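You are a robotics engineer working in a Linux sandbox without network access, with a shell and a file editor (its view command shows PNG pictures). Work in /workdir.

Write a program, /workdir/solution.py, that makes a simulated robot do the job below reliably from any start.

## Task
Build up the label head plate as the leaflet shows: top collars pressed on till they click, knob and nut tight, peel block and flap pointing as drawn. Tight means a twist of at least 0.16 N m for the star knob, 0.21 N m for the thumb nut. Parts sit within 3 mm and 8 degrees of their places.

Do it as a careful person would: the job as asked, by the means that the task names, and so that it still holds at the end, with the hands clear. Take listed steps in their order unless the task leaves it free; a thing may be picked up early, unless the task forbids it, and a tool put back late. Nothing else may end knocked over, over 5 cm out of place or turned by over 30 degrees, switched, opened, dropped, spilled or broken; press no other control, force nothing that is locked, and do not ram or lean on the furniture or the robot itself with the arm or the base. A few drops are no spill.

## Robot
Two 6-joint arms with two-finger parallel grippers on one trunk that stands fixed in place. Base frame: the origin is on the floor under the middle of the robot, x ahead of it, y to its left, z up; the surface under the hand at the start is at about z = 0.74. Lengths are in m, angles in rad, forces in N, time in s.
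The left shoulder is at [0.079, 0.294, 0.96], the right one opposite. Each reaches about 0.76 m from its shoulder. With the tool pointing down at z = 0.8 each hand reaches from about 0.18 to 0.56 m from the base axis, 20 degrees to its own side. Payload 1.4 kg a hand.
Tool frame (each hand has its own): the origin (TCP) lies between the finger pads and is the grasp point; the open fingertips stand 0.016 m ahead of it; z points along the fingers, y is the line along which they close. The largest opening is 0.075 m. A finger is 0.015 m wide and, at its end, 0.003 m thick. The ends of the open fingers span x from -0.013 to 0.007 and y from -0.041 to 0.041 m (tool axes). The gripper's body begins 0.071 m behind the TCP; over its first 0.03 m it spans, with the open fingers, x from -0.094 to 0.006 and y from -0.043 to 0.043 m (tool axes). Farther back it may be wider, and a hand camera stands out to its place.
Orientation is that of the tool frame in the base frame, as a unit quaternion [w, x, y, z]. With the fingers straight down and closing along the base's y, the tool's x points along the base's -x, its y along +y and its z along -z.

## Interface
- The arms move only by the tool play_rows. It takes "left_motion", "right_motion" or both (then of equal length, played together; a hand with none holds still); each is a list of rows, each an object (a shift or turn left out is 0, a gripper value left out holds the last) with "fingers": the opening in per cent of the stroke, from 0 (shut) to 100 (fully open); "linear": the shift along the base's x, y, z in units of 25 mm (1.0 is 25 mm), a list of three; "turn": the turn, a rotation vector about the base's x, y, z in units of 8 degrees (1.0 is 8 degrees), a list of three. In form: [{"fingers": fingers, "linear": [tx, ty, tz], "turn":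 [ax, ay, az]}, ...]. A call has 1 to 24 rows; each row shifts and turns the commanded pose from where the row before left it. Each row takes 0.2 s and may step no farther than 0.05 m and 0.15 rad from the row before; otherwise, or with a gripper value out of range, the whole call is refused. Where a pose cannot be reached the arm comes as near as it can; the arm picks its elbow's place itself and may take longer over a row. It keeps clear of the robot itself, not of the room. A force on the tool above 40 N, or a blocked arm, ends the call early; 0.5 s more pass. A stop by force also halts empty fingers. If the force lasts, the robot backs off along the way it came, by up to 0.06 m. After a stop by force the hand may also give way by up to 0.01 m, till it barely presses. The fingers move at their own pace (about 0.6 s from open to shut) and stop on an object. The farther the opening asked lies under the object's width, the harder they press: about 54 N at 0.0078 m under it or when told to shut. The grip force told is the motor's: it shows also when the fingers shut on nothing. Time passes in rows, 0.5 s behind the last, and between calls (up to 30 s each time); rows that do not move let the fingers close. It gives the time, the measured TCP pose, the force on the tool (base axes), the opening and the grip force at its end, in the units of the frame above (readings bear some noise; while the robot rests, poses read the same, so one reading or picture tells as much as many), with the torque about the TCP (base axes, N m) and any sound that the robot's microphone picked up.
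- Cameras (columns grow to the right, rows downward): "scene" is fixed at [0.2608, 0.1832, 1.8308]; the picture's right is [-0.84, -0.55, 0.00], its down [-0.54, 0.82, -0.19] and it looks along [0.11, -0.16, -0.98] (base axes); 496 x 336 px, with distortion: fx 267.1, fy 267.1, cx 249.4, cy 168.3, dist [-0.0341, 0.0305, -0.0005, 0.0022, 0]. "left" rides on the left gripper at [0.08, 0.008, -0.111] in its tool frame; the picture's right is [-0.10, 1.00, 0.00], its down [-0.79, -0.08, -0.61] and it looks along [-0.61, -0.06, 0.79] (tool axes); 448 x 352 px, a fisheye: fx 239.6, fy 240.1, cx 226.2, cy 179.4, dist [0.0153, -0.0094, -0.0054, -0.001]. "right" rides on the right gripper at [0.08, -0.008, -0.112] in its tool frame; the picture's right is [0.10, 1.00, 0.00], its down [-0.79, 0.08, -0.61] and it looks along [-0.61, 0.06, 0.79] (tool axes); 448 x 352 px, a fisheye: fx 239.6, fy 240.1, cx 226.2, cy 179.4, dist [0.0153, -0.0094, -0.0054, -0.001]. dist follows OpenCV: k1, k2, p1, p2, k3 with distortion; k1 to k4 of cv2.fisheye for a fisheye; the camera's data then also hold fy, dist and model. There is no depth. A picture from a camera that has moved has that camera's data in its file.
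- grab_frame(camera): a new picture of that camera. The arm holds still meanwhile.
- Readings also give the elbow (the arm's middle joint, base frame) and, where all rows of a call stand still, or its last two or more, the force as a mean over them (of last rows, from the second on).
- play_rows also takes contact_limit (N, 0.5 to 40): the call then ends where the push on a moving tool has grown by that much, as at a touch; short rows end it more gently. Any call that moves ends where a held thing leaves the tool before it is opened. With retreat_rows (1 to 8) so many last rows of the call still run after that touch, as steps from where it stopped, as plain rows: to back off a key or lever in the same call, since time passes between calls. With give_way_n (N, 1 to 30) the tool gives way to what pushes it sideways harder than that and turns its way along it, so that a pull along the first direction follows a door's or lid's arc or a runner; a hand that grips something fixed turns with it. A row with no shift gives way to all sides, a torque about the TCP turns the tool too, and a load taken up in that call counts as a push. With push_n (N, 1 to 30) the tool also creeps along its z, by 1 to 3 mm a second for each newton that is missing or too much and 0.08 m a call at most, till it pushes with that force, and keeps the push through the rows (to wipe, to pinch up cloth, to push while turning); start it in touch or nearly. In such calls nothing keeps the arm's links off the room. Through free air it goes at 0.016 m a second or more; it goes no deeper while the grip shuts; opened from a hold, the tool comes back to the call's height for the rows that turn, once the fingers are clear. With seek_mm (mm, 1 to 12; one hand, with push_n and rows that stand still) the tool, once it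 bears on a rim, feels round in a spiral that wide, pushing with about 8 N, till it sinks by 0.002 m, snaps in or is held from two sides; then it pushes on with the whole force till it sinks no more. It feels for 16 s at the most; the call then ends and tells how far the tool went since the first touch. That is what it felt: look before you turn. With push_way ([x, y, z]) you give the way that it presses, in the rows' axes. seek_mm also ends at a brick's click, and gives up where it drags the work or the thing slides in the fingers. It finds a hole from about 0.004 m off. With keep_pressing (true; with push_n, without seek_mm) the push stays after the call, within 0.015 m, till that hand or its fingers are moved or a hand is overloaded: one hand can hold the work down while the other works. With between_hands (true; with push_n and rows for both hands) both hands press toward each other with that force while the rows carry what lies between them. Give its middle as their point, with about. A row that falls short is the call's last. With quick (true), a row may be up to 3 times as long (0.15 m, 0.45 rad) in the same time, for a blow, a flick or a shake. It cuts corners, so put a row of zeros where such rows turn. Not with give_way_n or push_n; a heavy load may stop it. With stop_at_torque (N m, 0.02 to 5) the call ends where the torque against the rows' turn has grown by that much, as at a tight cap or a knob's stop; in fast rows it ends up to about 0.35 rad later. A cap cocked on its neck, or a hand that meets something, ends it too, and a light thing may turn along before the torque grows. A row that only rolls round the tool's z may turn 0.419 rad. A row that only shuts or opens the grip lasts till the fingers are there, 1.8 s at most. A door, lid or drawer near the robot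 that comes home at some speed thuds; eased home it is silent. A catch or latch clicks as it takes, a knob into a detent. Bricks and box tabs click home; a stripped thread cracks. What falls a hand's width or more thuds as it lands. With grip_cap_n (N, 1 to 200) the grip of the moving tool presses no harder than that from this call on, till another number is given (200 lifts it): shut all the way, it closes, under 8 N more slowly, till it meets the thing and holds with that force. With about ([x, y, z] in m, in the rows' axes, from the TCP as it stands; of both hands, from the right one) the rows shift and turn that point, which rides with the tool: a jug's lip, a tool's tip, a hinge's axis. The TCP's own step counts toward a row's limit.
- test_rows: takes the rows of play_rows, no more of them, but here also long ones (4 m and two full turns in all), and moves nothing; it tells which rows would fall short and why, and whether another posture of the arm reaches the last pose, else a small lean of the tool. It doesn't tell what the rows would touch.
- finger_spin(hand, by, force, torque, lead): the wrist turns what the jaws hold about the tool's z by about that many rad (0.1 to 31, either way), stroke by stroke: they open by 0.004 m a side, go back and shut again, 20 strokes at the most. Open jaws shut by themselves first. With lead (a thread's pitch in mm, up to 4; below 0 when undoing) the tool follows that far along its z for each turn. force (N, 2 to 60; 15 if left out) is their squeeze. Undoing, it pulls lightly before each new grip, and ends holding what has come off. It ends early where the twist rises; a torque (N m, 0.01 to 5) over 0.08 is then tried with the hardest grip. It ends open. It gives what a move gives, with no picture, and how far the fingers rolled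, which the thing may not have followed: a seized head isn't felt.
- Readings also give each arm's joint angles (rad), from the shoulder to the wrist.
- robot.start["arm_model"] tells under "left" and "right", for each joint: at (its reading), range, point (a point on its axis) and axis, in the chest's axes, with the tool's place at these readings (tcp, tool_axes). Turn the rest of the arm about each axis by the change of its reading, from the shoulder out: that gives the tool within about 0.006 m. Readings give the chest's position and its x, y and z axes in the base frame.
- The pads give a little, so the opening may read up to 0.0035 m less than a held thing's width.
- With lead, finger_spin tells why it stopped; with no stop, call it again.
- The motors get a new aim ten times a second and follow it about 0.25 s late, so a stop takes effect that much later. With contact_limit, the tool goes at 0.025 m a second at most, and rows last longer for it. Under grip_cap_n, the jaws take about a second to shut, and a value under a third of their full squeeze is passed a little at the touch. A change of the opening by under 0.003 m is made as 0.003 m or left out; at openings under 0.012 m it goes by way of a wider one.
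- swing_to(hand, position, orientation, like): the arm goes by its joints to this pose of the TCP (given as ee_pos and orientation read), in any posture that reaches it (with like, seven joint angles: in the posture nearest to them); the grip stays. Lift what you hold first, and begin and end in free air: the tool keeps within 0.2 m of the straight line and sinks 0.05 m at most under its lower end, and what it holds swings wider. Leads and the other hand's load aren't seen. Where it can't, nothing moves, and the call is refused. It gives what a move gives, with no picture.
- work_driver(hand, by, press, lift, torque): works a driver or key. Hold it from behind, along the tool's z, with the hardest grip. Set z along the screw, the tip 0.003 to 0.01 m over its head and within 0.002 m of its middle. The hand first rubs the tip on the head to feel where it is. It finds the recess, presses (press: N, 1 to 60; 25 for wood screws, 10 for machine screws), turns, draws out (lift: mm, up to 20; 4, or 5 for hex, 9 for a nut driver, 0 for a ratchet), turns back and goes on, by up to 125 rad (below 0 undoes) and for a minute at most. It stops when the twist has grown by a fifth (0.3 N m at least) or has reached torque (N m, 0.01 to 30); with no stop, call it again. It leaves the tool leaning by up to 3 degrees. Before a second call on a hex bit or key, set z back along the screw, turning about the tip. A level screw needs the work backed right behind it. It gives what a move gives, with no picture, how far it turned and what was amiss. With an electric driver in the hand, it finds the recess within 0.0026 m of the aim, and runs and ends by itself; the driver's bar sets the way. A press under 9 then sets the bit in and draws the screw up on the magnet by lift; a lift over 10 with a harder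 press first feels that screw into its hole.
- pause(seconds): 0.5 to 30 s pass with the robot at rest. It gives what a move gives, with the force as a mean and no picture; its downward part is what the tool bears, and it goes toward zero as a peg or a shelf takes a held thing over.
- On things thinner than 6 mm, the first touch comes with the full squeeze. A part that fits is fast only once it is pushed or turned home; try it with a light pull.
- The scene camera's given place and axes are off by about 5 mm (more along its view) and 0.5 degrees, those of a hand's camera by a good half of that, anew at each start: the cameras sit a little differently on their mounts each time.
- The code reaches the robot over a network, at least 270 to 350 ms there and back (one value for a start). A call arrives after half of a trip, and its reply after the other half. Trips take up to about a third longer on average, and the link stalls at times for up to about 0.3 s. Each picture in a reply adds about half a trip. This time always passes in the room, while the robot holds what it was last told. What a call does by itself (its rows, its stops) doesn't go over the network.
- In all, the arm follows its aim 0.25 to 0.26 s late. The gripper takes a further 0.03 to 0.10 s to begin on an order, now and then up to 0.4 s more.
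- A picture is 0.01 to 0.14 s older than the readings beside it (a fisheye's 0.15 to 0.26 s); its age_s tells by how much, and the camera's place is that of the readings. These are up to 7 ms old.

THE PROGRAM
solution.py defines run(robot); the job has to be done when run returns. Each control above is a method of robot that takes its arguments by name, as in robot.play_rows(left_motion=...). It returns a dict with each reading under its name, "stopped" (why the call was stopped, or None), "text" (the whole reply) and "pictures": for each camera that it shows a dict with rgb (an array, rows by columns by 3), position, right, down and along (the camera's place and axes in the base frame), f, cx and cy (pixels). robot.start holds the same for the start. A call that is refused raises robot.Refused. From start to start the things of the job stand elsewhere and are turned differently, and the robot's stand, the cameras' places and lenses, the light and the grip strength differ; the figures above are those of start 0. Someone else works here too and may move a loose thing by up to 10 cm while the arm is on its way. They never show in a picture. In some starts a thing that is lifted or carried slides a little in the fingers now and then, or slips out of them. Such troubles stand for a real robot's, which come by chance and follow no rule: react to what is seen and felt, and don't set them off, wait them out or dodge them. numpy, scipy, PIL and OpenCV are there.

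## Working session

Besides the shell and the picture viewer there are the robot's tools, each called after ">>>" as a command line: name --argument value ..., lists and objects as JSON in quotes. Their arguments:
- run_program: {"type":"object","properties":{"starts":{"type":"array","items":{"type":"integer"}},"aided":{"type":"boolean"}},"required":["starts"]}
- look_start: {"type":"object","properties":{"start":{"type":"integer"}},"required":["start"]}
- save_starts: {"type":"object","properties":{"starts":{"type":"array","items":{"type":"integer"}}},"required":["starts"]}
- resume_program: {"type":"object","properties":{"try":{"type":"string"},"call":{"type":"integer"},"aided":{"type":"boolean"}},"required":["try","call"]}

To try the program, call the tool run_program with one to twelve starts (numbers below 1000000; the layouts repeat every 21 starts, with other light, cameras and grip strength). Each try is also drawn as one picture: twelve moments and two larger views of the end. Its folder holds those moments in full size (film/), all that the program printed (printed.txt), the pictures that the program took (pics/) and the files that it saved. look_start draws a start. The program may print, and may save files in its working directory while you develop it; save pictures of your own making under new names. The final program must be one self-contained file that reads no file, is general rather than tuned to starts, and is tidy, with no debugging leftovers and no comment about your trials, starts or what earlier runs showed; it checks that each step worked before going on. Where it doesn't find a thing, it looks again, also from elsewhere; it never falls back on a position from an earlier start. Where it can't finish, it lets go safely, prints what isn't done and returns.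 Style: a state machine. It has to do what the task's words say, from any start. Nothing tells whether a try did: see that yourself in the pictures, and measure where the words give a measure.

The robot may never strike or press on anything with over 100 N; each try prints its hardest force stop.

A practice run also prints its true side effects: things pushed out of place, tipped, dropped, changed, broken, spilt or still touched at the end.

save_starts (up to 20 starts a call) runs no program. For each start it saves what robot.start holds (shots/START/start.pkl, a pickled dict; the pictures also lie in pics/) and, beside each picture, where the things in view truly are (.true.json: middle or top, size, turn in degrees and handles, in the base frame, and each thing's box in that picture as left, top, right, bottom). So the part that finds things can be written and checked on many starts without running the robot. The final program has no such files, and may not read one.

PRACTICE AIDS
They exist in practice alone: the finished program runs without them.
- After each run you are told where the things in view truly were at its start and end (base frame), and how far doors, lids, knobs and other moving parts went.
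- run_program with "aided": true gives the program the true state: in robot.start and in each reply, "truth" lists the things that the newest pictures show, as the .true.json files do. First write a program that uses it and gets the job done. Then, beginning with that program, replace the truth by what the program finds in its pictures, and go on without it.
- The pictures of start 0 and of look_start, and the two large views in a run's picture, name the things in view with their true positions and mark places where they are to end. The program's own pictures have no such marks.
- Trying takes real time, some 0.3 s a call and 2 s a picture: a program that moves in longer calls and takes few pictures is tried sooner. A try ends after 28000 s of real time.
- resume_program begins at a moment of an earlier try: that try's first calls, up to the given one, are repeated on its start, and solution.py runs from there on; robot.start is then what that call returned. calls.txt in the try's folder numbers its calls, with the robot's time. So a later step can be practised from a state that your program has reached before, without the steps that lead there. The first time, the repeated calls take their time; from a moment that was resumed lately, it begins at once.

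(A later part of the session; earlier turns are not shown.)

```bash
cd /workdir && cat src/30_shapes.py src/60_bench.py
```

```text
# ----------------------------------------------------------------------------------------------
# Shapes (sizes in mm; a part's origin is under the middle of its hole, the plate's on its top face)
# ----------------------------------------------------------------------------------------------

TABLE = 0.740
TRAY_FLOOR = TABLE + 4 * MM
TRAY_RIM = TABLE + 14 * MM
PLATE_TOP = TABLE + 15 * MM
TIPPED = 7 * DEG


def circle(diameter, x=0.0, y=0.0, sides=28):
    angles = np.arange(sides) * 2 * math.pi / sides
    return np.c_[np.cos(angles), np.sin(angles)] * diameter / 2 / math.cos(math.pi / sides) + [x, y]


def star(radius, swell, lobes, sides=40):
    angles = np.arange(sides) * 2 * math.pi / sides
    return np.c_[np.cos(angles), np.sin(angles)] * (radius + swell * np.cos(lobes * angles))[:, None]


def rectangle(length, width, x=0.0, y=0.0):
    return np.array([[-1, -1], [1, -1], [1, 1], [-1, 1]]) * [length / 2, width / 2] + [x, y]


def at_height(points, height):
    return np.c_[points[:, :2], np.full(len(points), height)]


def trace(corners, spacing):
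    """Evenly spaced points on a counter-clockwise polygon, with their outward normals."""
    points, normals = [], []
    for start, end in zip(corners, np.roll(corners, -1, axis=0)):
        count = max(1, round(np.linalg.norm(end - start) / spacing))
        points += [start + (end - start) * (k + 0.5) / count for k in range(count)]
        normals += [np.cross(unit(end - start), UP)] * count
    return np.array(points), np.array(normals)


def ring_edges(points, normals, soft):
    return points, normals, np.cross(UP, normals), np.full(len(points), soft)


class Prism(Solid):
    def __init__(self, outline, low, high, bevel=0.0, spacing=2.5):
        outline = np.asarray(outline, float) * MM
        self.low, self.high, self.bevel = low * MM, high * MM, bevel * MM
        self.top = at_height(outline, self.high)
        super().__init__(np.r_[self.top, at_height(outline, self.low)])
        self.rim, self.outward = trace(self.top, spacing * MM)
        self.side_normals = np.cross(unit(np.roll(self.top, -1, axis=0) - self.top), UP)
        self.levels = np.arange(self.low + spacing * MM, self.high - spacing * MM / 2, spacing * MM)

    def edges(self, eye, creases):
        """Points, outward normals and tangents of the edges that show, and which are bevels seen face on."""
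        found = []
        for level, way in ((self.high, UP), (self.low, -UP)):
            rim = at_height(self.rim, level)
            frontal, above = ((eye - rim) * self.outward).sum(axis=1), (eye - rim) @ way
            side, end, bevel = frontal > 0, above > 0, frontal + above > 0
            outline = rim - self.bevel * np.where((bevel != end)[:, None], self.outward, way)
            middle = rim - self.bevel * (self.outward + way) / 2
            found += [ring_edges(outline[side != end], self.outward[side != end], False),
                      ring_edges(middle[side & end & creases], self.outward[side & end & creases], True)]
        front = ((eye - self.top) * self.side_normals).sum(axis=1) > 0
        for k in np.flatnonzero(front != np.roll(front, 1)):
            count = len(self.levels)
            normal = unit(self.side_normals[k] + self.side_normals[k - 1])
            found.append((np.c_[np.tile(self.top[k, :2], (count, 1)), self.levels],
                          np.tile(normal, (count, 1)), np.tile(UP, (count, 1)), np.zeros(count, bool)))
        return map(np.concatenate, zip(*found))


class Shape:
    """Prisms with holes in their underside, and the same in their top unless `top_holes` are given. It looks the
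    same after a turn by `period`, and upside down if `reversible`. `colour` is its brightness, warmth and
    greenness relative to the table."""

    def __init__(self, name, prisms, holes=(), top_holes=None, period=0.0, colour=None, reversible=False, extras=()):
        self.name, self.prisms, self.period, self.colour = name, prisms, period * DEG, colour
        self.reversible, self.oblong = reversible, period == 360
        self.solids = prisms + list(extras)
        self.height = max(prism.high for prism in prisms)
        ends = (holes, 0.0), (holes if top_holes is None else top_holes, self.height - prisms[-1].bevel / 2)
        self.bottom_holes, self.top_holes = ([ring_edges(*trace(at_height(hole * MM, level), 2 * MM), True)
                                              for hole in outlines] for outlines, level in ends)
        self.corners = np.vstack([solid.corners for solid in self.solids])
        self.surface = np.vstack([at_height(prism.rim[::2], level) for prism in self.solids
                                  for level in np.arange(prism.high, max(prism.low, -MM), -10 * MM)])
        self.middle = (self.corners.min(axis=0) + self.corners.max(axis=0)) / 2
        self.radius = np.linalg.norm(self.corners[:, :2], axis=1).max()
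        self.mass_centre = np.average([prism.corners.mean(axis=0) for prism in prisms], axis=0,
                                      weights=[ConvexHull(prism.corners).volume for prism in prisms])

    def underside(self, pose):
        return pose.apply(self.corners)[:, 2].min()

    def lying(self, attitude, point):
        """The pose in which the shape, turned to this attitude, rests on the point."""
        pose = Pose(attitude, point - attitude @ self.middle)
        return pose.raised(point[2] - self.underside(pose))

    def mass_height(self, attitude):
        """How high the centre of mass is when the shape touches the ground in this attitude."""
        return ((self.mass_centre - self.corners) @ attitude[2]).max()

    def level_attitudes(self, step, flipped=False):
        """The upright attitudes whose outlines differ by about `step`, and if asked those upside down."""
        period = math.pi if self is PLATE else self.period
        yaws = np.linspace(0, period, max(1, round(period / max(step / self.radius, 6 * DEG))), False)
        rolls = [0, math.pi][:1 + (flipped and not self.reversible)]
        return Rotation.from_euler("ZX", list(itertools.product(yaws, rolls))).as_matrix()

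    def tipped_attitudes(self):
        """A grid of the other ways in which it may come to lie."""
        if self.oblong:
            return Rotation.from_euler("ZYX", list(itertools.product(
                range(0, 360, round(0.6 / self.radius)), (-12, 0, 12), range(0, 180 if self.reversible else 360, 45))),
                degrees=True).as_matrix()
        return Rotation.from_euler("ZXZ", [
            (yaw, lean, spin) for lean in range(18, 91 if self.reversible else 163, 18)
            for yaw in np.linspace(0, 360, 1 + round(20 * math.sin(lean * DEG)), False)
            for spin in ((0, 24, 48) if self is STAR_KNOB else (0,))], degrees=True).as_matrix()

    def edges(self, eye):
        found = self.top_holes * bool(eye[2] > self.height) + self.bottom_holes * bool(eye[2] < 0)
        for prism in self.prisms:
            points, normals, tangents, soft = prism.edges(eye, self is not PLATE)
            shown = np.ones(len(points), bool)
            for other in self.solids:
                if other is not prism:
                    beside = at_height(points + normals * MM, 0) + UP * np.clip(
                        points[:, 2:], prism.low + MM, prism.high - MM)
                    shown &= ~other.hides(eye, points, -0.2 * MM) & (other.distance(beside) > 0)
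            found.append((points[shown], normals[shown], tangents[shown], soft[shown]))
        return map(np.concatenate, zip(*found))


POSTS = [(-118, 46), (-78, -42), (-22, 46)]
PIN, STUD, FLAP_POST, SHAFT = (-4, -44), (50, -44), (116, -44), (92, 42)
DIGITS = [(-91.2, 28.8), (-51.3, -61.1), (4.8, 27.4)]

PLATE = Shape("plate", [Prism(rectangle(300, 170), -10, 0, spacing=5)], period=360, extras=[
    *(Prism(circle(10, *post, sides=8), 0, 53) for post in POSTS),
    Prism(circle(8, *PIN, sides=8), 0, 25.5), Prism(circle(8, *STUD, sides=8), 0, 33),
    Prism(rectangle(8, 8, *FLAP_POST), 0, 29.5),
    Prism(rectangle(12, 12, *SHAFT), 0, 33), Prism(circle(8, *SHAFT, sides=8), 33, 53)])
FLAT_COLLAR = Shape("flat collar", [Prism(circle(36.2), 0, 12, bevel=0.5)], [circle(10.6, sides=16)],
                    colour=(0.72, 0.08, -0.09), reversible=True)
GUIDE_ROLLER = Shape("guide roller", [Prism(circle(23), 0, 26, bevel=0.5)], [circle(10.6, sides=16)],
                     colour=(-1.05, 0.04, -0.09), reversible=True)
CLIP_COLLAR = Shape("clip-on collar", [Prism(circle(36), 0, 5), Prism(circle(22), 5, 19, bevel=0.6)],
                    [circle(10.6, sides=16)], [], colour=(0.55, 0.08, -0.09))
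DRIVE_ROLLER = Shape("drive roller", [Prism(circle(44), 0, 34)], [rectangle(13, 13)],
                     period=90, colour=(0.0, -0.41, -0.01), reversible=True)
CLAMP_DISC = Shape("clamp disc", [Prism(circle(34.3), 0, 9, bevel=0.65)], [circle(8.8, sides=16)],
                   colour=(0.36, 0.06, -0.08), reversible=True)
STAR_KNOB = Shape("star knob", [Prism(circle(18), 0, 8), Prism(star(17, 2, 5), 8, 19, bevel=0.55)],
                  [circle(9, sides=16)], [circle(11.3, sides=16)], period=72, colour=(-0.75, 0.07, -0.09))
PEEL_BLOCK = Shape("peel block",
                   [Prism([(-18, -12.25), (89.5, -12.25), (89.5, -6), (68, 12.25), (-18, 12.25)], 0, 18)],
                   [circle(8.4, sides=16), circle(8.4, 54, sides=16)], period=360, colour=(0.04, 0.10, -0.09))
THUMB_NUT = Shape("thumb nut", [Prism(circle(16), 0, 6), Prism(circle(27.3), 6, 16)], [circle(9, sides=16)],
                  colour=(-0.18, 0.46, 0.02))
FLAP = Shape("flap", [Prism(rectangle(40.5, 3, 30.25), 1, 25), Prism(circle(21.9), 0, 26, bevel=0.5)],
             [rectangle(8.5, 8.5)], period=360, colour=(0.15, 0.25, -0.11), reversible=True)

FINGER = np.array([(7, 0, 16), (7, 3, 16), (-5, 0, 16), (-5, 3, 16), (7, 25, -54), (7, 25, -70), (7, 0, -70),
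                   (-60, 0, -60), (-60, 25, -60), (-20, 0, -3)]) * MM
FINGERS = [Solid(FINGER), Solid(FINGER * [1, -1, 1])]
PALM = Solid(np.array([(x, side * y, z) for x in (-94, 8) for side in (-1, 1)
                       for y, z in ((46, -64), (62, -170))]) * MM)
HAND_CAMERA = Solid(np.array([(x, y, z) for x in (62, 100) for y in (-22, 22) for z in (-102, -140)]) * MM)
PAD = np.array([0, 0, 10]) * MM


def hand_solids(tool, gap):
    half = tool.R[:, 1] * gap / 2
    return [(FINGERS[0], tool.shifted(half)), (FINGERS[1], tool.shifted(-half)), (PALM, tool)]


def grip_at(point, heading, tilt=0.0):
    """The tool's pose with the ends of its pads on both sides of the point."""
    tool = Pose.tool(point, heading, tilt)
    return tool.shifted(-tool.R @ PAD)


class Grip:
    """Where a shape is taken, what the opening then reads, the headings that suit it (None: any), and how
    high the fingertips stay over its underside."""

    def __init__(self, x, height, width, headings=None, clearance=1.5):
        self.point, self.width, self.clearance = np.array([x, 0, height]) * MM, width * MM, clearance * MM
        self.headings = headings and np.array(headings) * DEG


GRIPS = {FLAT_COLLAR: Grip(0, 8, 34.3), GUIDE_ROLLER: Grip(0, 17, 21.5), CLIP_COLLAR: Grip(0, 15, 20.8, clearance=8.5),
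         DRIVE_ROLLER: Grip(0, 22, 42.8), CLAMP_DISC: Grip(0, 7.5, 32), STAR_KNOB: Grip(0, 13, 34.4),
         PEEL_BLOCK: Grip(27, 11, 23.6, [0, 180]), THUMB_NUT: Grip(0, 11, 26.5),
         FLAP: Grip(0, 16, 20.8, [0, 180, 12, -12, 160, -160, 144, -144])}


def tipped_grip(shape, pose, skew):
    """A level grip across the widest prism of a tipped part, turned from square by `skew` degrees."""
    prism = max(shape.prisms, key=lambda prism: np.ptp(prism.top[:, 1]))
    heading = skew + bearing(pose.R[:, 0 if shape.oblong else 2]) / DEG
    closing = direction((heading + 90) * DEG) @ pose.R
    heading -= pose.yaw / DEG * shape.oblong
    spans = shape.corners @ closing
    grip = Grip(GRIPS[shape].point[0] / MM, (prism.low + prism.high) / 2 / MM, np.ptp(spans) / MM - 1.5,
                [heading, heading + 180] if shape.oblong or pose.lean < math.pi - TIPPED else None, 2.0)
    grip.point += closing * ((spans.min() + spans.max()) / 2 - grip.point @ closing)
    return grip


class Step:
    """One step of the leaflet. The part meets posts at the heights `entries`, slides down to `rest`
    and ends at `seat`. `yaws` are the turns on the plate that are right (None: any). While it feels for
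    a post, it rocks by `rocking` degrees for each millimetre that it circles."""

    def __init__(self, shape, place, entries, seat, rest=None, yaws=None, rocking=0.0, clicks=False, twist=None):
        self.shape, self.place, self.entries = shape, np.array([*place, 0]) * MM, np.array(entries) * MM
        self.seat, self.rest = seat * MM, (seat if rest is None else rest) * MM
        self.any_yaw = yaws is None
        self.yaws = np.array(range(0, 360, 10) if yaws is None else yaws) * DEG
        self.rocking, self.clicks, self.twist = rocking * DEG / MM, clicks, twist

    def on_plate(self, height, yaw=0.0):
        return Pose.level(self.place + UP * height, yaw)


THREAD_PITCH = 1.25 * MM
LEAFLET = [*(Step(FLAT_COLLAR, post, [53], 0) for post in POSTS),
           *(Step(GUIDE_ROLLER, post, [53], 12) for post in POSTS),
           *(Step(CLIP_COLLAR, post, [53], 38, rest=39, clicks=True) for post in POSTS),
           Step(DRIVE_ROLLER, SHAFT, [53, 33], 0, yaws=[0, 90, 180, 270], rocking=2.5),
           Step(CLAMP_DISC, SHAFT, [53], 34),
           Step(STAR_KNOB, SHAFT, [53], 43, rest=51, twist=0.16),
           Step(PEEL_BLOCK, PIN, [33, 25.5], 0, yaws=[0], rocking=0.8),
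           Step(THUMB_NUT, STUD, [33], 18, rest=25, twist=0.21),
           Step(FLAP, FLAP_POST, [29.5], 0, yaws=[0], rocking=2.5)]


# ----------------------------------------------------------------------------------------------
# The bench: where everything is
# ----------------------------------------------------------------------------------------------

SWEET_RAY = np.array([0.0, -0.305, 0.952])
STRAY_RATING = 0.55
PLATE_SLACK, NUDGE = spread(8, 0, 0, 3), spread(3, 0.5, 0, 6)
SLIPS = [np.array([4 * MM, 0.3 * MM, 5 * MM, 0, 0, 0]), np.array([4 * MM, 0.3 * MM, 5 * MM, 0, 10 * DEG, 4 * DEG])]


class TableMap:
    """Where bare table has been seen."""

    PITCH, CORNER, CELLS = 5 * MM, np.array([0.05, -0.85]), (160, 340)

    def __init__(self):
        self.bare = np.zeros(self.CELLS, bool)
        cells = np.moveaxis(np.indices(self.CELLS), 0, -1).reshape(-1, 2)
        self.points = at_height(self.CORNER + cells * self.PITCH, TABLE)

    def add(self, view):
        near = np.flatnonzero(np.linalg.norm((self.points - view.camera.p)[:, :2], axis=1) < 0.33)
        points = view.camera.local(self.points[near])
        self.bare.flat[near] |= view.shows(points, margin=4 * MM) & is_table(view.sample(view.project(points)))

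    def under(self, plate):
        return (np.abs(plate.local(self.points)[:, :2]) < PLATE.corners.max(axis=0)[:2]).all(axis=1).reshape(self.CELLS)

    def clearances(self, plate):
        """Each cell's signed distance from the table's edge and from what stands there, but for the plate."""
        self.bare |= self.under(plate)
        taken = cv2.morphologyEx(np.uint8(~self.bare), cv2.MORPH_OPEN, np.ones((5, 5), np.uint8))
        outside, inside = (cv2.distanceTransform(cells, cv2.DIST_L2, 5) for cells in (1 - taken, taken))
        return (outside - inside) * self.PITCH

    def read(self, grid, points):
        cells = np.clip(np.round((points[..., :2] - self.CORNER) / self.PITCH), 0, np.subtract(self.CELLS, 1))
        return grid[cells[..., 0].astype(int), cells[..., 1].astype(int)]


class Bench:
    def __init__(self, robot):
        self.belief = Belief()
        self.arms = [Arm(robot, side, self.belief) for side in ("right", "left")]
        self.plate = Thing(PLATE, self.belief)
        self.parts = [Thing(step.shape, self.belief) for step in LEAFLET]
        self.map = TableMap()

    def loose(self, shape=None):
        return [part for part in self.parts if part.found and not part.parent and shape in (None, part.shape)]

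    @staticmethod
    def stands(part):
        """Whether a loose part is upright on the table, a tray or the plate."""
        return part.pose.lean < TIPPED and np.abs(part.pose.p[2] - [TABLE, TRAY_FLOOR, PLATE_TOP]).min() < 2 * MM

    def others(self, thing):
        """The things that may hide this one or be in the way near it."""
        return [other for other in (self.plate, *self.parts) if other.found and other is not thing
                and (PLATE in (thing.shape, other.shape) or np.linalg.norm(other.pose.p - thing.pose.p) < 0.16)]

    def use(self, arm):
        """Gives the arm the room to itself."""
        for other in self.arms:
            if other is not arm:
                other.park()

    def viewpoint(self, arm, point, distance, roll, tilt):
        """A pose from which the camera sees the point well above the fingers, or as nearly so as it can."""
        heading, ray = arm.azimuth(point), arm.mount.value.R @ SWEET_RAY
        for short in np.arange(0.0, 0.3, 0.03):
            aim = point + direction(heading) * short * np.sign(0.42 - arm.radius(point))
            for lean in (tilt, *np.array([0, 10, -10, 20, 30]) * DEG):
                tool = Pose.tool(np.zeros(3), heading + roll, lean)
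                tool = tool.shifted(aim - tool.apply(arm.mount.value.p + ray * distance))
                tool = tool.raised(max(0.0, TRAVEL_HEIGHT - tool.p[2]))
                if arm.reaches(tool):
                    return tool
        return None

    def look_at(self, arm, point, distance=0.3, roll=0.0, tilt=0.0):
        """Takes a picture of the point, if there is a viewpoint, and learns from the plate in it."""
        pose = self.viewpoint(arm, point, distance, roll, tilt)
        if pose is None:
            return None
        self.use(arm)
        arm.travel(pose, None if any(part.parent is arm for part in self.parts) else STROKE)
        return self.observe(arm, self.plate)

    def observe(self, arm, *things):
        """Takes a picture and follows the given things in it. The plate is only sought if it is among them."""
        view = arm.look()
        view.seen = {self.plate: self.follow_plate(view, self.plate in things)}
        view.seen.update({thing: self.follow_part(view, thing) for thing in things if thing is not self.plate})
        return view

    def follow_plate(self, view, seek):
        """Whether the plate was seen; None if too little of it should show to tell."""
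        plate, arm, others = self.plate, view.arm, self.others(self.plate)
        if plate.found and arm.calibrated:
            fit = fit_thing(view, plate, others)
            if fit.expected < 35:
                return None
            if fit.good and fit.surprise < 4.5:
                fit.fuse_into(plate)
                return True
            if not seek:
                return False
            fit = fit_thing(view, plate, others, PLATE_SLACK)
            if fit.good and fit.count > 55:
                plate.loosen(PLATE_SLACK)
                fit.fuse_into(plate)
                return True
        fit = sight_plate(view, [], plate.pose.yaw if plate.found else None)
        if not fit:
            return False
        if arm.calibrated or not plate.found:
            seen = view.camera @ fit.pose
            plate.put(Pose.level([*seen.p[:2], PLATE_TOP], seen.yaw), spread(50, 0.5, 0.1, 20))
        fit.fuse_into(plate)
        arm.calibrated = True
        return True

    def follow_part(self, view, part):
        """Whether the part was seen where it is believed to be; None if too little of it should show."""
        others, held = self.others(part), isinstance(part.parent, Arm)
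        fit, slack = fit_thing(view, part, others), np.zeros(6)
        if fit.share < 0.25 or fit.count < 12:
            return None
        for wider in SLIPS if held else [NUDGE]:
            if fit.quality < 0.8 or fit.surprise > 4:
                moved = fit_thing(view, part, others, wider)
                margin = -0.05 if fit.surprise > 4 else 0.25 if held and not slack.any() else 0.15
                if moved.plausible and moved.quality > fit.quality + margin:
                    fit, slack = moved, wider
        if fit.plausible:
            part.loosen(slack)
            fit.fuse_into(part)
        return fit.plausible

    def sits(self, view, part, step):
        """Whether the picture shows the part at the place of the step, all the way down."""
        seated, others = part.variable.value, self.others(part)
        turns = np.arange(0, part.shape.period, 12 * DEG) if step.any_yaw and part.shape.period else [0.0]

        def fit_turned(turn):
            part.put(seated @ Pose.level(np.zeros(3), turn), spread(0.3, 4, 0, 4 * bool(part.shape.period)), self.plate)
            return fit_thing(view, part, others)

        fit = fit_turned(max(turns, key=lambda turn: fit_turned(turn).quality))
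        shown = fit.plausible and fit.share > 0.4
        if shown:
            fit.fuse_into(part)
        miss = seated.twist_to(part.variable.value)
        part.put(Pose.level(seated.p, part.variable.value.yaw), np.zeros(6), self.plate)
        return shown and abs(miss[2]) < 3 * MM and (step.any_yaw or abs(miss[5]) < 8 * DEG)

    def on_plate(self, points):
        return PLATE.prisms[0].distance(self.plate.pose.local(points) * [1, 1, 0] - UP * MM) < 0

    def floor_at(self, view, shape, pose):
        """The height of what a part at this place lies on."""
        if self.on_plate(pose.apply(shape.middle)):
            return PLATE_TOP
        around = view.camera.local(at_height(pose.apply(1.4 * shape.surface[::3] - 0.4 * shape.middle), TRAY_FLOOR))
        return TABLE if is_table(view.sample(view.project(around))).mean() > 0.4 else TRAY_FLOOR

    def take_stock(self, view, centre, radius):
        """Learns which loose parts stand around the centre, and forgets those that are gone."""
        self.map.add(view)
        camera = view.camera
        fits = [fit for fit in sight_parts(view, self.floor_at, centre, radius)
                if min(arm.radius((camera @ fit.pose).p) for arm in self.arms) < 0.68
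                and not any(overlap(fit.shape, camera @ fit.pose, part.shape, part.pose)
                            for part in self.parts if part.found and (part.parent or not self.stands(part)))]
        for part in self.loose():
            if any(overlap(fit.shape, camera @ fit.pose, part.shape, part.pose) for fit in fits):
                part.found = False
            elif np.linalg.norm((part.pose.p - centre)[:2]) < radius:
                fit = fit_thing(view, part, self.others(part), spread(2, 1, 0, 3))
                part.found = fit.share < 0.7 or fit.plausible
        for fit in fits:
            seen = camera @ fit.pose
            spare = [part for part in self.parts if part.shape is fit.shape and not part.found]
            if spare:
                floor = self.floor_at(view, fit.shape, seen)
                spare[0].put(Pose.level([*seen.p[:2], floor], seen.yaw),
                             spread(10, 0.4, 0.1, 10 if fit.shape.period else 0))
                if view.joints is view.arm.joints:
                    fit.fuse_into(spare[0])
                else:
                    spare[0].constrain(spare[0].pose, spread(3, 1, 1, 3))

    def strays(self, views, shape, centre, radius, hints=()):
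        """Ratings and poses, the best first, of what may be a part of this shape that is not accounted for."""
        known = [thing for thing in (self.plate, *self.parts) if thing.found]

        def unclaimed(pose):
            core = pose.apply(shape.middle + 0.5 * (shape.surface[::3] - shape.middle))
            inside = [solid.distance(thing.pose.local(core)) < 0 for thing in known for solid in thing.shape.solids]
            return np.any(inside, axis=0).mean() < 0.3

        guesses = [(0, pose) for pose in hints]
        for first, view in enumerate(views[:2]):
            guesses += [(first, pose) for pose in suspects(view, self.floor_at, shape, centre, radius) if unclaimed(pose)]
        strays = []
        for first, guess in guesses:
            near = [thing for thing in known if thing is self.plate or np.linalg.norm(thing.pose.p - guess.p) < 0.1]
            rating, pose = fit_across(views[first:] + views[:first], shape, guess, near)
            lift = (shape.underside(pose) - self.floor_at(views[0], shape, pose)) / MM
            rating -= np.interp(lift, [-10, -5, -2, 3, 8, 55, 60], [0.5, 0.25, 0, 0, 0.15, 0.15, 1])
            if rating > STRAY_RATING and unclaimed(pose):
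                strays.append((rating, pose))
        return sorted(strays, key=lambda item: -item[0])

    def look_around(self, point, distance, turn, tilt):
        """Pictures of the point from three sides."""
        arm = min(self.arms, key=lambda arm: arm.radius(point))
        return [view for roll in (0, 62, -62) if (view := self.look_at(arm, point, distance, (roll + turn) * DEG, tilt))]

    def recover(self, step, point, turn):
        """Looks for the step's part around the point: from above for its place, then aslant for its attitude."""
        shape = step.shape
        part = next((part for part in self.parts if part.shape is shape and not part.found), None)
        views = self.look_around(point, 0.22, turn, 0.0) if part else []
        on_post = [self.plate.pose @ step.on_plate(height, yaw) for yaw in step.yaws[step.yaws <= shape.period]
                   for height in np.arange(step.seat, step.entries[0], 7 * MM)]
        strays = views and self.strays(views, shape, point, 0.13, on_post)
        if not strays:
            return False
        spot = strays[0][1].apply(shape.middle)
        closer = self.look_around(spot, 0.25, turn, 30 * DEG)
        strays = self.strays(closer + views, shape, spot, 0.03, [pose for _, pose in strays[:4]])
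        if not strays:
            return False
        pose = strays[0][1]
        if shape.reversible and pose.lean > math.pi / 2:
            pose = pose @ Pose(rotation([math.pi, 0, 0]), UP * shape.height)
        floor = self.floor_at(views[0], shape, pose)
        if pose.lean < TIPPED and pose.p[2] < floor + 4 * MM:
            part.put(Pose.level([*pose.p[:2], floor], pose.yaw), spread(3, 0.4, 0.1, 3))
        else:
            part.put(pose if pose.lean > TIPPED else Pose.level(pose.p, pose.yaw), spread(2, 2, 3, 3))
        return True

    def ground(self, point):
        """Points on the table, the plate and the trays around the point, but not where the fingers go."""
        away = np.linalg.norm((self.map.points - point)[:, :2], axis=1)
        near = (away > 55 * MM) & (away < 0.19)
        points, bare = self.map.points[near], self.map.clearances(self.plate.pose).ravel()[near] > 0
        return np.c_[points[:, :2], np.where(self.on_plate(points), PLATE_TOP, np.where(bare, TABLE, TRAY_RIM))]

    def obstacles(self, point, without=None):
        """Points on the things that rise above this point nearby."""
        things = [thing for thing in (self.plate, *self.parts)
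                  if thing.found and thing is not without and not isinstance(thing.parent, Arm)]
        points = np.vstack([thing.pose.apply(thing.shape.surface) for thing in things])
        return points[(np.linalg.norm((points - point)[:, :2], axis=1) < 0.17) & (points[:, 2] > point[2] + 2 * MM)]
```

```bash
cd /workdir && cat src/70_plan.py src/80_skills.py
```

```text
# ----------------------------------------------------------------------------------------------
# Planning: grasps, placings, and where to pull the plate
# ----------------------------------------------------------------------------------------------

PICK_ROOM, RELEASE_ROOM, TIGHT_ROOM = 22 * MM, 12 * MM, 8 * MM
APPROACH = 55 * MM
TILTS = np.array([0, 8, 16, 22, 28, 33, 38]) * DEG
RIGHTING_TILTS = np.arange(-36, 49, 6) * DEG
EASY_REACH = 0.44
HANDLES = np.array([*((*post, 30) for post in POSTS), (*PIN, 15)]) * MM
GYRATION = 0.1


def crowding(tool, gap, obstacles):
    """The cost of the hand's nearness to other things; infinite if it would touch them."""
    solids = hand_solids(tool, gap) + [(HAND_CAMERA, tool)]
    room = min(solid.distance(pose.local(obstacles)).min(initial=1.0) for solid, pose in solids)
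    return math.inf if room < 2 * MM else max(0.0, 2 - room / (5 * MM))


def rim_cost(table_map, clearances, tool, opening):
    """The cost of a fingertip near a tray's rim; infinite if the fingers would close on the rim."""
    if tool.apply(FINGER)[:, 2].min() > TRAY_RIM:
        return 0.0
    tips = tool.apply([PAD + [0, side * (opening / 2 + 2 * MM), 0] for side in (-1, 1)])
    inner, outer = np.sort(table_map.read(clearances, tips))
    if inner < 0 and outer > -8 * MM and outer - inner > 12 * MM:
        return math.inf
    return 2.0 * (inner < 8 * MM and outer > -12 * MM)


def swing_of(arm, tool):
    """How far the hand is turned from the arm's plane, counter-clockwise."""
    return wrap(bearing(tool.R[:, 1]) - math.pi / 2 - arm.azimuth(tool.p))


def awkwardness(arm, tool):
    return (swing_of(arm, tool) / (60 * DEG)) ** 2 + angle_between(tool.R[:, 2], -UP) / (15 * DEG)


def overreach(arm, low, high):
    """The cost of working with a nearly straight arm, whose force readings and aim are poor."""
    spare = min(arm.spare(low), arm.spare(high))
    return math.inf if spare < 0 else max(0.0, 2 - spare / (16 * MM)) ** 2


class Grasp:
    """One way for an arm to take a part: the heading is relative to the part, if that is oblong."""

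    def __init__(self, arm, part, grip, heading, tilt, room):
        self.arm, self.part, self.grip, self.heading, self.tilt = arm, part, grip, heading, tilt
        self.origin = part.pose
        self.opening = min(STROKE, grip.width + room)

    def tool_at(self, pose):
        shape = self.part.shape
        tool = grip_at(pose.apply(self.grip.point), self.heading + pose.yaw * shape.oblong, self.tilt)
        return tool.raised(max(0.0, shape.underside(pose) + self.grip.clearance - tool.apply(FINGER)[:, 2].min()))

    @property
    def tool(self):
        return self.tool_at(self.part.pose)


def hand_side(shape, hold):
    """Where the hand is in the frame of a part that it holds; for an oblong part, across its length."""
    return unit(-hold.R[2] * [not shape.oblong, 1, 1] + [0, 1e-3, 0])


def grasps(bench, part, pose, cramped=False):
    """The grasps that are in reach and clear with the part at this pose, with their costs, cheapest first.
    A tipped part is best taken from the side of its top."""
    shape, tipped, options = part.shape, pose.lean > TIPPED, []
    point = at_height(pose.apply([shape.middle]), shape.underside(pose))[0]
    obstacles, grips = bench.obstacles(point, part), {0: GRIPS[shape]}
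    if tipped:
        obstacles = np.r_[obstacles, bench.ground(point)]
        grips = {skew: tipped_grip(shape, pose, skew) for skew in (range(-75, 91, 15) if cramped else [0])}
    for arm, (skew, grip) in itertools.product(bench.arms, grips.items()):
        headings = grip.headings
        if headings is None:
            headings = arm.azimuth(point) + np.arange(-90, 91, 15) * DEG
        if arm.calibrated and arm.radius(point) < 0.7 and grip.width + TIGHT_ROOM < STROKE:
            options += [(abs(skew) / 5, Grasp(arm, part, grip, heading, tilt, TIGHT_ROOM if cramped else PICK_ROOM))
                        for heading in headings for tilt in (RIGHTING_TILTS if tipped else TILTS)]
    rated, clearances = [], bench.map.clearances(bench.plate.pose)
    for cost, grasp in options:
        tool = grasp.tool_at(pose)
        cost += overreach(grasp.arm, tool, tool.raised(APPROACH)) / 2
        if cost < math.inf:
            cost += awkwardness(grasp.arm, tool) + crowding(tool, grasp.opening, obstacles)
            cost += rim_cost(bench.map, clearances, tool, grasp.opening)
            upper = hand_side(shape, tool.inverse() @ pose)[2]
            cost += max(0.0, math.acos(abs(upper) if shape.reversible else upper) - 40 * DEG) / (3 * DEG)
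            rated.append((cost, grasp))
    rated = sorted((item for item in rated if item[0] < math.inf), key=lambda item: item[0])
    return rated if rated or cramped else grasps(bench, part, pose, True)


def best_placing(bench, arm, part, hold, step):
    """The cost and the yaw of the best way to fit the part, held as `hold` in the tool's frame."""
    plate = bench.plate.pose
    obstacles = bench.obstacles(plate.apply(step.place + UP * step.seat), part)
    tools = [(plate @ step.on_plate(step.rest, yaw) @ hold.inverse(), yaw) for yaw in step.yaws]
    best = math.inf, None
    for cost, tool, yaw in sorted(((awkwardness(arm, tool), tool, yaw) for tool, yaw in tools), key=lambda item: item[0]):
        if cost < best[0]:
            cost += 1.5 * overreach(arm, tool, tool.raised(hover_height(step) - step.rest))
        if cost < best[0]:
            cost += crowding(tool, GRIPS[part.shape].width + RELEASE_ROOM, obstacles)
            best = min(best, (cost, yaw), key=lambda item: item[0])
    return best


def hover_height(step):
    return max(step.entries[0] + 20 * MM, 70 * MM)


def best_grasp(bench, part, pose, step, shunned=()):
    """The cost of the best grasp with which the part goes straight to its place, and that grasp."""
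    best = math.inf, None
    for cost, grasp in grasps(bench, part, pose):
        cost += 1.5 * sum(abs(wrap(grasp.heading - heading, math.pi)) < 25 * DEG for heading in shunned)
        if cost < best[0] and grasp.arm.radius(bench.plate.pose.apply(step.place)) < 0.62:
            cost += best_placing(bench, grasp.arm, part, grasp.tool_at(pose).inverse() @ pose, step)[0]
            best = min(best, (cost, grasp), key=lambda item: item[0])
    return best


def free_points(bench, arm, part, step):
    """Points on the bare table with room for the part, the handiest for this arm and the step first."""
    points = bench.map.points.reshape(*TableMap.CELLS, 3)[::5, ::5].reshape(-1, 3)
    room = np.minimum(bench.map.read(bench.map.clearances(bench.plate.pose), points),
                      PLATE.prisms[0].distance(at_height(bench.plate.pose.local(points), -MM)))
    for other in bench.loose():
        room = np.minimum(room, np.linalg.norm(points - other.pose.apply(other.shape.middle), axis=1) - other.shape.radius)
    goal = bench.plate.pose.apply(step.place)
    fitter = min(bench.arms, key=lambda each: each.radius(goal))
    points = points[(room > np.linalg.norm(part.shape.corners - part.shape.middle, axis=1).max() + 20 * MM)
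                    & (points[:, 0] > 0.27) & (arm.radius(points) < 0.56) & (fitter.radius(points) < 0.56)]
    cost = np.abs(fitter.radius(points) - 0.36) + np.abs(arm.radius(points) - 0.4) + 0.2 * np.linalg.norm(points - goal, axis=1)
    return points[np.argsort(cost)][:90:3]


def withdrawn(tool):
    """The pose in which a hand that lies on its side has drawn its lower finger from under a part."""
    return tool.shifted(-55 * MM * tool.R[2, 1] * tool.R[:, 1] * [1, 1, 0])


def righting_attitudes(shape, side):
    """The attitudes, the most upright first, to which a hand on this side of a part can turn it over the table,
    and in which it stays or falls towards upright when it is let go."""
    axis, step = unit(np.cross(side, UP)), 3 * DEG
    leans = np.arange(0, math.pi, step)
    if shape.reversible and side[2] < 0:
        leans, step = math.pi - leans, -step
    return [rotation(axis * lean) for lean in leans if abs(angle_between(side, UP) - lean) < 66 * DEG
            and np.diff([shape.mass_height(rotation(axis * (lean + k * step))) for k in range(3)]).min() > 0]


def resting_pose(bench, arm, part, step, gap, tipped):
    """A pose on the bare table at which the arm can leave the held part, as upright as the hand allows."""
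    shape, hold = part.shape, part.variable.value
    spots = [(point, np.r_[bench.obstacles(point), bench.ground(point)]) for point in free_points(bench, arm, part, step)]
    for attitude, (point, obstacles) in itertools.product(righting_attitudes(shape, hand_side(shape, hold)), spots):
        rated = []
        for yaw in np.arange(0, 360, 30) * DEG:
            pose = shape.lying(rotation(UP * yaw) @ attitude, point)
            tool = pose @ hold.inverse()
            lift = max(0.0, TABLE - tool.apply(FINGER + [0, gap / 2, 0])[:, 2].min(),
                       TABLE - tool.apply((FINGER + [0, gap / 2, 0]) * [1, -1, 1])[:, 2].min())
            pose, tool = pose.raised(lift), tool.raised(lift)
            if overreach(arm, tool, tool.raised(APPROACH)) < 2:
                nearness = max(crowding(each, gap + RELEASE_ROOM, obstacles) for each in (tool, withdrawn(tool)))
                rated.append((awkwardness(arm, tool) / 2 + nearness, pose))
        rated = sorted((item for item in rated if item[0] < math.inf), key=lambda item: item[0])
        rated = [(cost + best_grasp(bench, part, shape.lying(rotation(UP * pose.yaw), point), step)[0], pose)
                 for cost, pose in rated[:None if shape.oblong else 1]]
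        cost, pose = min(rated, key=lambda item: item[0], default=(math.inf, None))
        if pose and (tipped or cost < math.inf):
            return pose
    return None


def placed(states, points):
    """Points of the plate's frame on the table, for plate states (x, y, yaw) of any batch shape."""
    turn = np.exp(1j * states[..., 2:])
    flat = states[..., :1] + 1j * states[..., 1:2] + turn * (points[:, 0] + 1j * points[:, 1])
    return np.stack([flat.real, flat.imag, np.zeros(flat.shape)], axis=-1)


def pulled(states, handle, shifts):
    """The plate's states after its handle is shifted a little; friction makes its middle trail behind."""
    before = placed(states, handle[None])[..., 0, :2]
    lever = before - states[..., :2]
    turn = (lever[..., 0] * shifts[..., 1] - lever[..., 1] * shifts[..., 0]) / (GYRATION ** 2 + handle @ handle)
    turned = np.concatenate([np.zeros(shifts.shape), (states[..., 2] + turn)[..., None]], axis=-1)
    turned[..., :2] = before + shifts - placed(turned, handle[None])[..., 0, :2]
    return turned


def toil(bench, steps, states):
    """How hard the steps are with the plate in each of these states."""
    total = 0.0
    for step in steps:
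        places = placed(states, (step.place + GRIPS[step.shape].point * (not step.any_yaw))[None])[..., 0, :]
        parts = bench.loose(step.shape)
        strict = step.twist or step.shape in (PEEL_BLOCK, FLAP)
        costs = []
        for arm in bench.arms:
            stretch = np.maximum(arm.radius(places) - EASY_REACH + 0.02 * bool(step.twist), 0.0)
            fetching = np.mean([np.clip(15 * (arm.radius(part.pose.p) - 0.53), 0, 2) for part in parts] or [0])
            costs.append(stretch * (100 if strict else 6) + np.maximum(stretch - 0.09, 0.0) * 100 + fetching)
        total = total + np.min(costs, axis=0) + 100 * np.maximum((0.3 if strict else 0.28) - places[..., 0], 0.0)
    return total


def plate_state(bench):
    return np.array([*bench.plate.pose.p[:2], bench.plate.pose.yaw])


class Leeway:
    """The room that the plate has on the table."""

    OUTLINE = np.r_[PLATE.prisms[0].rim[::5], PLATE.prisms[0].top]

    def __init__(self, bench):
        self.map, self.grid = bench.map, bench.map.clearances(bench.plate.pose)
        for part in bench.loose():
            away = np.linalg.norm((self.map.points - part.pose.p)[:, :2], axis=1) - part.shape.radius
            self.grid = np.minimum(self.grid, away.reshape(TableMap.CELLS))
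        self.at_first = self.map.read(self.grid, placed(plate_state(bench), self.OUTLINE))

    def room(self, states):
        """The least clearance in each state; a point that is tight from the first only counts if it gets tighter."""
        room = self.map.read(self.grid, placed(states, self.OUTLINE))
        return np.where(room < self.at_first - 4 * MM, room, np.inf).min(axis=-1)


def best_pull(bench, steps, last):
    """The arm, handle and shift of a pull that is worth its while, alone or with one more after it; or None."""
    start, leeway = plate_state(bench)[None], Leeway(bench)
    handles = HANDLES if any(step.shape is PEEL_BLOCK for step in steps) else HANDLES[:len(POSTS)]
    ways = np.array([direction(angle)[:2] for angle in np.arange(0, 360, 15) * DEG]) * 0.015

    def pulls(states):
        """All clear straight pulls from the states: origin, arm, handle, shift, effort and the new state."""
        for (side, arm), (number, handle) in itertools.product(enumerate(bench.arms), enumerate(handles[:, :2])):
            now, shifts = np.repeat(states, len(ways), axis=0), np.tile(ways, (len(states), 1))
            origins, room = np.repeat(np.arange(len(states)), len(ways)), np.full(len(now), 30 * MM)
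            for count in range(1, 25):
                grip = placed(now, handle[None])[:, 0]
                now = pulled(now, handle, shifts)
                room = np.minimum(room, leeway.room(now))
                clear = (room > 7 * MM) & (arm.radius(grip) < 0.56) & (grip[:, 0] > 0.26)
                now, shifts, origins, room = now[clear], shifts[clear], origins[clear], room[clear]
                if count % 2 == 0:
                    effort = 1 + 0.03 * count + (30 * MM - room) / (15 * MM)
                    yield np.c_[origins, np.full((len(now), 2), [side, number]), shifts * count, effort, now]

    first = np.vstack(list(pulls(start)))
    if not len(first):
        return None
    costs = first[:, 5] + toil(bench, steps, first[:, 6:])
    first, costs = first[np.argsort(first[:, 5])], costs[np.argsort(first[:, 5])]
    _, distinct = np.unique(np.round(first[:, 6:] / [0.025, 0.025, 0.15]), axis=0, return_index=True)
    second = np.vstack(list(pulls(first[distinct, 6:])))
    origins = distinct[second[:, 0].astype(int)]
    if not last:
        np.minimum.at(costs, origins, first[origins, 5] + 0.5 + second[:, 5] + toil(bench, steps, second[:, 6:]))
    if costs.min() > toil(bench, steps, start)[0] - 0.5:
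        return None
    _, side, number, *shift = first[costs.argmin(), :5]
    return bench.arms[int(side)], handles[int(number)], np.array([*shift, 0.0])


# ----------------------------------------------------------------------------------------------
# Skills
# ----------------------------------------------------------------------------------------------

DRAG_FORCE, DRAG_GAIN = 8.0, 0.13 / MM
POST_OPENING = 55 * MM
ENTERED = 3.5 * MM
WIDTH_LEEWAY = 3.5 * MM
LEAST_SQUEEZE = 10.0
SEATED_TWIST = 0.2
FIRM_TWIST = 0.5


def drag_plate(bench, arm, handle, shift):
    """Takes the plate by a post and slides it, stretch by stretch, for as long as its way looks clear."""
    plate, leeway = bench.plate, Leeway(bench)

    def least_tilt(point):
        return next((tilt for tilt in TILTS for tool in [grip_at(point, arm.azimuth(point), tilt)]
                     if overreach(arm, tool, tool.raised(APPROACH)) < 1), TILTS[-1])

    def tool_at(share):
        point = origin + shift * share
        return grip_at(point, arm.azimuth(point), np.interp(share, [0, 1], tilts))

    def state_with_post_at(point):
        state, step = plate_state(bench), (point - plate.pose.apply(handle))[:2] / 10
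        for _ in range(10):
            state = pulled(state, handle[:2], step)
        return state

    origin = plate.pose.apply(handle)
    tilts = [least_tilt(origin), least_tilt(origin + shift)]
    bench.use(arm)
    arm.travel(tool_at(0).raised(APPROACH), POST_OPENING)
    if not bench.observe(arm, plate).seen[plate] or np.linalg.norm(plate.pose.apply(handle) - origin) > 10 * MM:
        return
    origin = plate.pose.apply(handle)
    arm.slide(tool_at(0), 0.015)
    arm.set_gap(0.0)
    force = unit(shift) * DRAG_FORCE
    for share in [*np.linspace(0, 1, 1 + math.ceil(np.linalg.norm(shift) / 0.05))[1:], 1, 1]:
        goal = origin + shift * share
        if arm.gap < 4 * MM or leeway.room(state_with_post_at(goal)) < 0:
            break
        arm.slide(arm.straining(tool_at(share), force), 0.012, heed=0.0)
        state = state_with_post_at(arm.pose.apply(PAD))
        plate.put(Pose.level([*state[:2], PLATE_TOP], state[2]), spread(5, 0.5, 0.1, 4))
        bench.observe(arm, plate)
        miss = (goal - arm.pose.apply(PAD)) * [1, 1, 0]
        force += miss * DRAG_GAIN
        if (share == 1 and miss @ unit(shift) < 6 * MM) or np.linalg.norm(force) > 2.5 * DRAG_FORCE:
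            break
    arm.relax()
    arm.set_gap(POST_OPENING)
    arm.slide(arm.pose.raised(APPROACH), 0.015)
    plate.loosen(spread(4, 0, 0, 2))


class Hold:
    """A part in an arm's fingers, on its way to the place of a step."""

    def __init__(self, bench, grasp, step):
        self.bench, self.arm, self.part, self.grip, self.step = bench, grasp.arm, grasp.part, grasp.grip, step
        self.tipped, self.width = grasp.origin.lean > TIPPED, grasp.grip.width
        self.yaw = 0.0
        self.attempts = 0

    @property
    def firm(self):
        return abs(self.arm.gap - self.width) < WIDTH_LEEWAY and self.arm.squeeze > LEAST_SQUEEZE

    @property
    def height(self):
        """How high the part's underside is over the plate."""
        return self.bench.plate.pose.local(self.part.pose.apply(self.grip.point * [1, 1, 0]))[2]

    def tool_for(self, pose):
        return pose @ self.part.variable.value.inverse()

    def tool(self, height, turn=0.0):
        """The tool's pose that has the part upright at this height over its place."""
        return self.tool_for(self.bench.plate.pose @ self.step.on_plate(height, self.yaw + turn))

    def close(self):
        """Shuts the fingers, which centre the part between them; tells whether they hold it."""
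        self.arm.set_gap(0.0)
        if self.tipped and self.arm.gap > 5 * MM:
            self.width = self.arm.gap
        if self.firm:
            self.part.attach(self.arm)
            self.part.loosen(np.array([0.5 * MM, 3 * MM, 0.5 * MM, 1 * DEG, 0.7 * DEG, 1 * DEG]))
            held = self.part.variable.value
            self.part.constrain(held.shifted(held.apply(self.grip.point) * [0, -1, 0]),
                                np.array([np.inf, 0.3 * MM, np.inf, np.inf, np.inf, np.inf]))
        return self.firm

    def adopt_post(self):
        """Whether the part is on its post already; if so, it keeps its turn as far as the step allows."""
        step, pose = self.step, self.bench.plate.pose.inverse() @ self.part.pose
        self.yaw = min(step.yaws, key=lambda yaw: abs(wrap(yaw - pose.yaw)))
        return (not self.tipped and np.linalg.norm((pose.p - step.place)[:2]) < 4 * MM
                and self.height < step.entries[0] - ENTERED and abs(wrap(self.yaw - pose.yaw)) < 20 * DEG)

    def open(self):
        self.arm.relax()
        self.arm.set_gap(self.width + RELEASE_ROOM)

    def look(self):
        """Follows the part and the plate; tells whether the plate is where it is believed to be."""
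        return self.bench.observe(self.arm, self.bench.plate, self.part).seen[self.bench.plate] is not False

    def hover(self, height, aside):
        """Brings the part to rest over its place, in two ever shorter moves."""
        for above, pace in ((9 * MM, 0.006), (5 * MM, 0.002)):
            self.arm.slide(self.tool(height + above).shifted(aside), pace, heed=0.5)
            self.look()

    def wriggle(self, start, end, radius, push, aside=0.0):
        """Lowers the part in small circles, so that it finds its post, and ends with the given push."""
        heights = np.r_[np.arange(start, end, -0.6 * MM), np.full(round(1.5 * push), end)]
        forces = np.interp(range(len(heights)), [0.4 * len(heights), 0.8 * len(heights)], [0.0, push])
        poses = []
        for row, (height, force) in enumerate(zip(heights, forces)):
            swing = radius * min(1.0, (len(heights) - 1 - row) / 2)
            turn = swing * self.step.rocking * math.sin(0.86 * row)
            pose = self.tool(height, turn).shifted(aside + direction(1.26 * row) * swing)
            poses.append(self.arm.straining(pose, -UP * force))
        self.arm.follow(poses + poses[-1:] * SETTLING_ROWS, heed=0.0)

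    def touches(self, height):
        """Takes in that the part's underside bears on something at this height."""
        def on_plate():
            return self.bench.plate.pose.inverse() @ self.part.pose

        self.bench.belief.fuse(on_plate, self.part.inputs | self.bench.plate.inputs,
                               on_plate().raised(height - self.height), np.diag([0, 0, (1.0 * MM) ** -2, 0, 0, 0]))

    def press(self):
        """Pushes the part down ever harder; tells whether it clicked."""
        arm, tool, heard = self.arm, self.tool(self.step.seat), len(self.arm.sounds)
        for force in (8, 16, 21, 26, 30, 34):
            if not arm.slide(arm.straining(tool, -UP * force), 0.012, heed=0.0) or "snap" in arm.sounds[heard:]:
                break
        arm.relax()
        return "snap" in arm.sounds[heard:]

    def free_turn(self, way):
        """How far the hand can turn the part about its post, counter-clockwise for a way of 1."""
        obstacles = self.bench.obstacles(self.tool(self.step.seat).p - UP * 10 * MM, self.part)
        for turn in np.arange(10, 200, 10) * DEG:
            tool = self.tool(self.step.rest, way * turn)
            if (abs(swing_of(self.arm, tool)) > 95 * DEG or not self.arm.reaches(tool)
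                    or crowding(tool, self.width + RELEASE_ROOM, obstacles) == math.inf):
                return turn - 10 * DEG
        return turn

    def screw(self, height, angle):
        """Turns the part clockwise down its thread until the twist rises; gives the angle that it went."""
        arm, before = self.arm, self.arm.pose
        way = eased(lambda share: self.tool(height - MM - share * angle / math.tau * THREAD_PITCH, -share * angle))
        arm.follow(way + way[-1:] * 2, heed=0.0, stop_at_torque=0.35)
        went = angle / 2 + wrap(-bearing((arm.pose.R @ before.R.T)[:, 0]) - angle / 2)
        self.yaw -= went
        return went

    def resists_pull(self):
        """Whether the part stays down under a light pull."""
        start, before = self.arm.pose, self.height
        self.arm.slide(start.raised(15 * MM), 0.006, heed=0.0)
        stays = self.height < before + 6 * MM
        if stays:
            self.arm.slide(start, 0.006, heed=0.0)
        return stays

    def tighten(self):
        """Twists on in small steps, till the twist is firm or grows no more; gives the greatest twist."""
        arm, twists = self.arm, [abs(self.arm.moment[2])]
        while max(twists) < FIRM_TWIST and (len(twists) < 5 or twists[-1] > max(twists[:-3]) + 0.03):
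            arm.follow([arm.target.nudged(np.r_[0, 0, 0, -2 * DEG * UP])] * 3, heed=0.0)
            twists.append(abs(arm.moment[2]))
            self.yaw -= 2 * DEG
        return max(twists)
```

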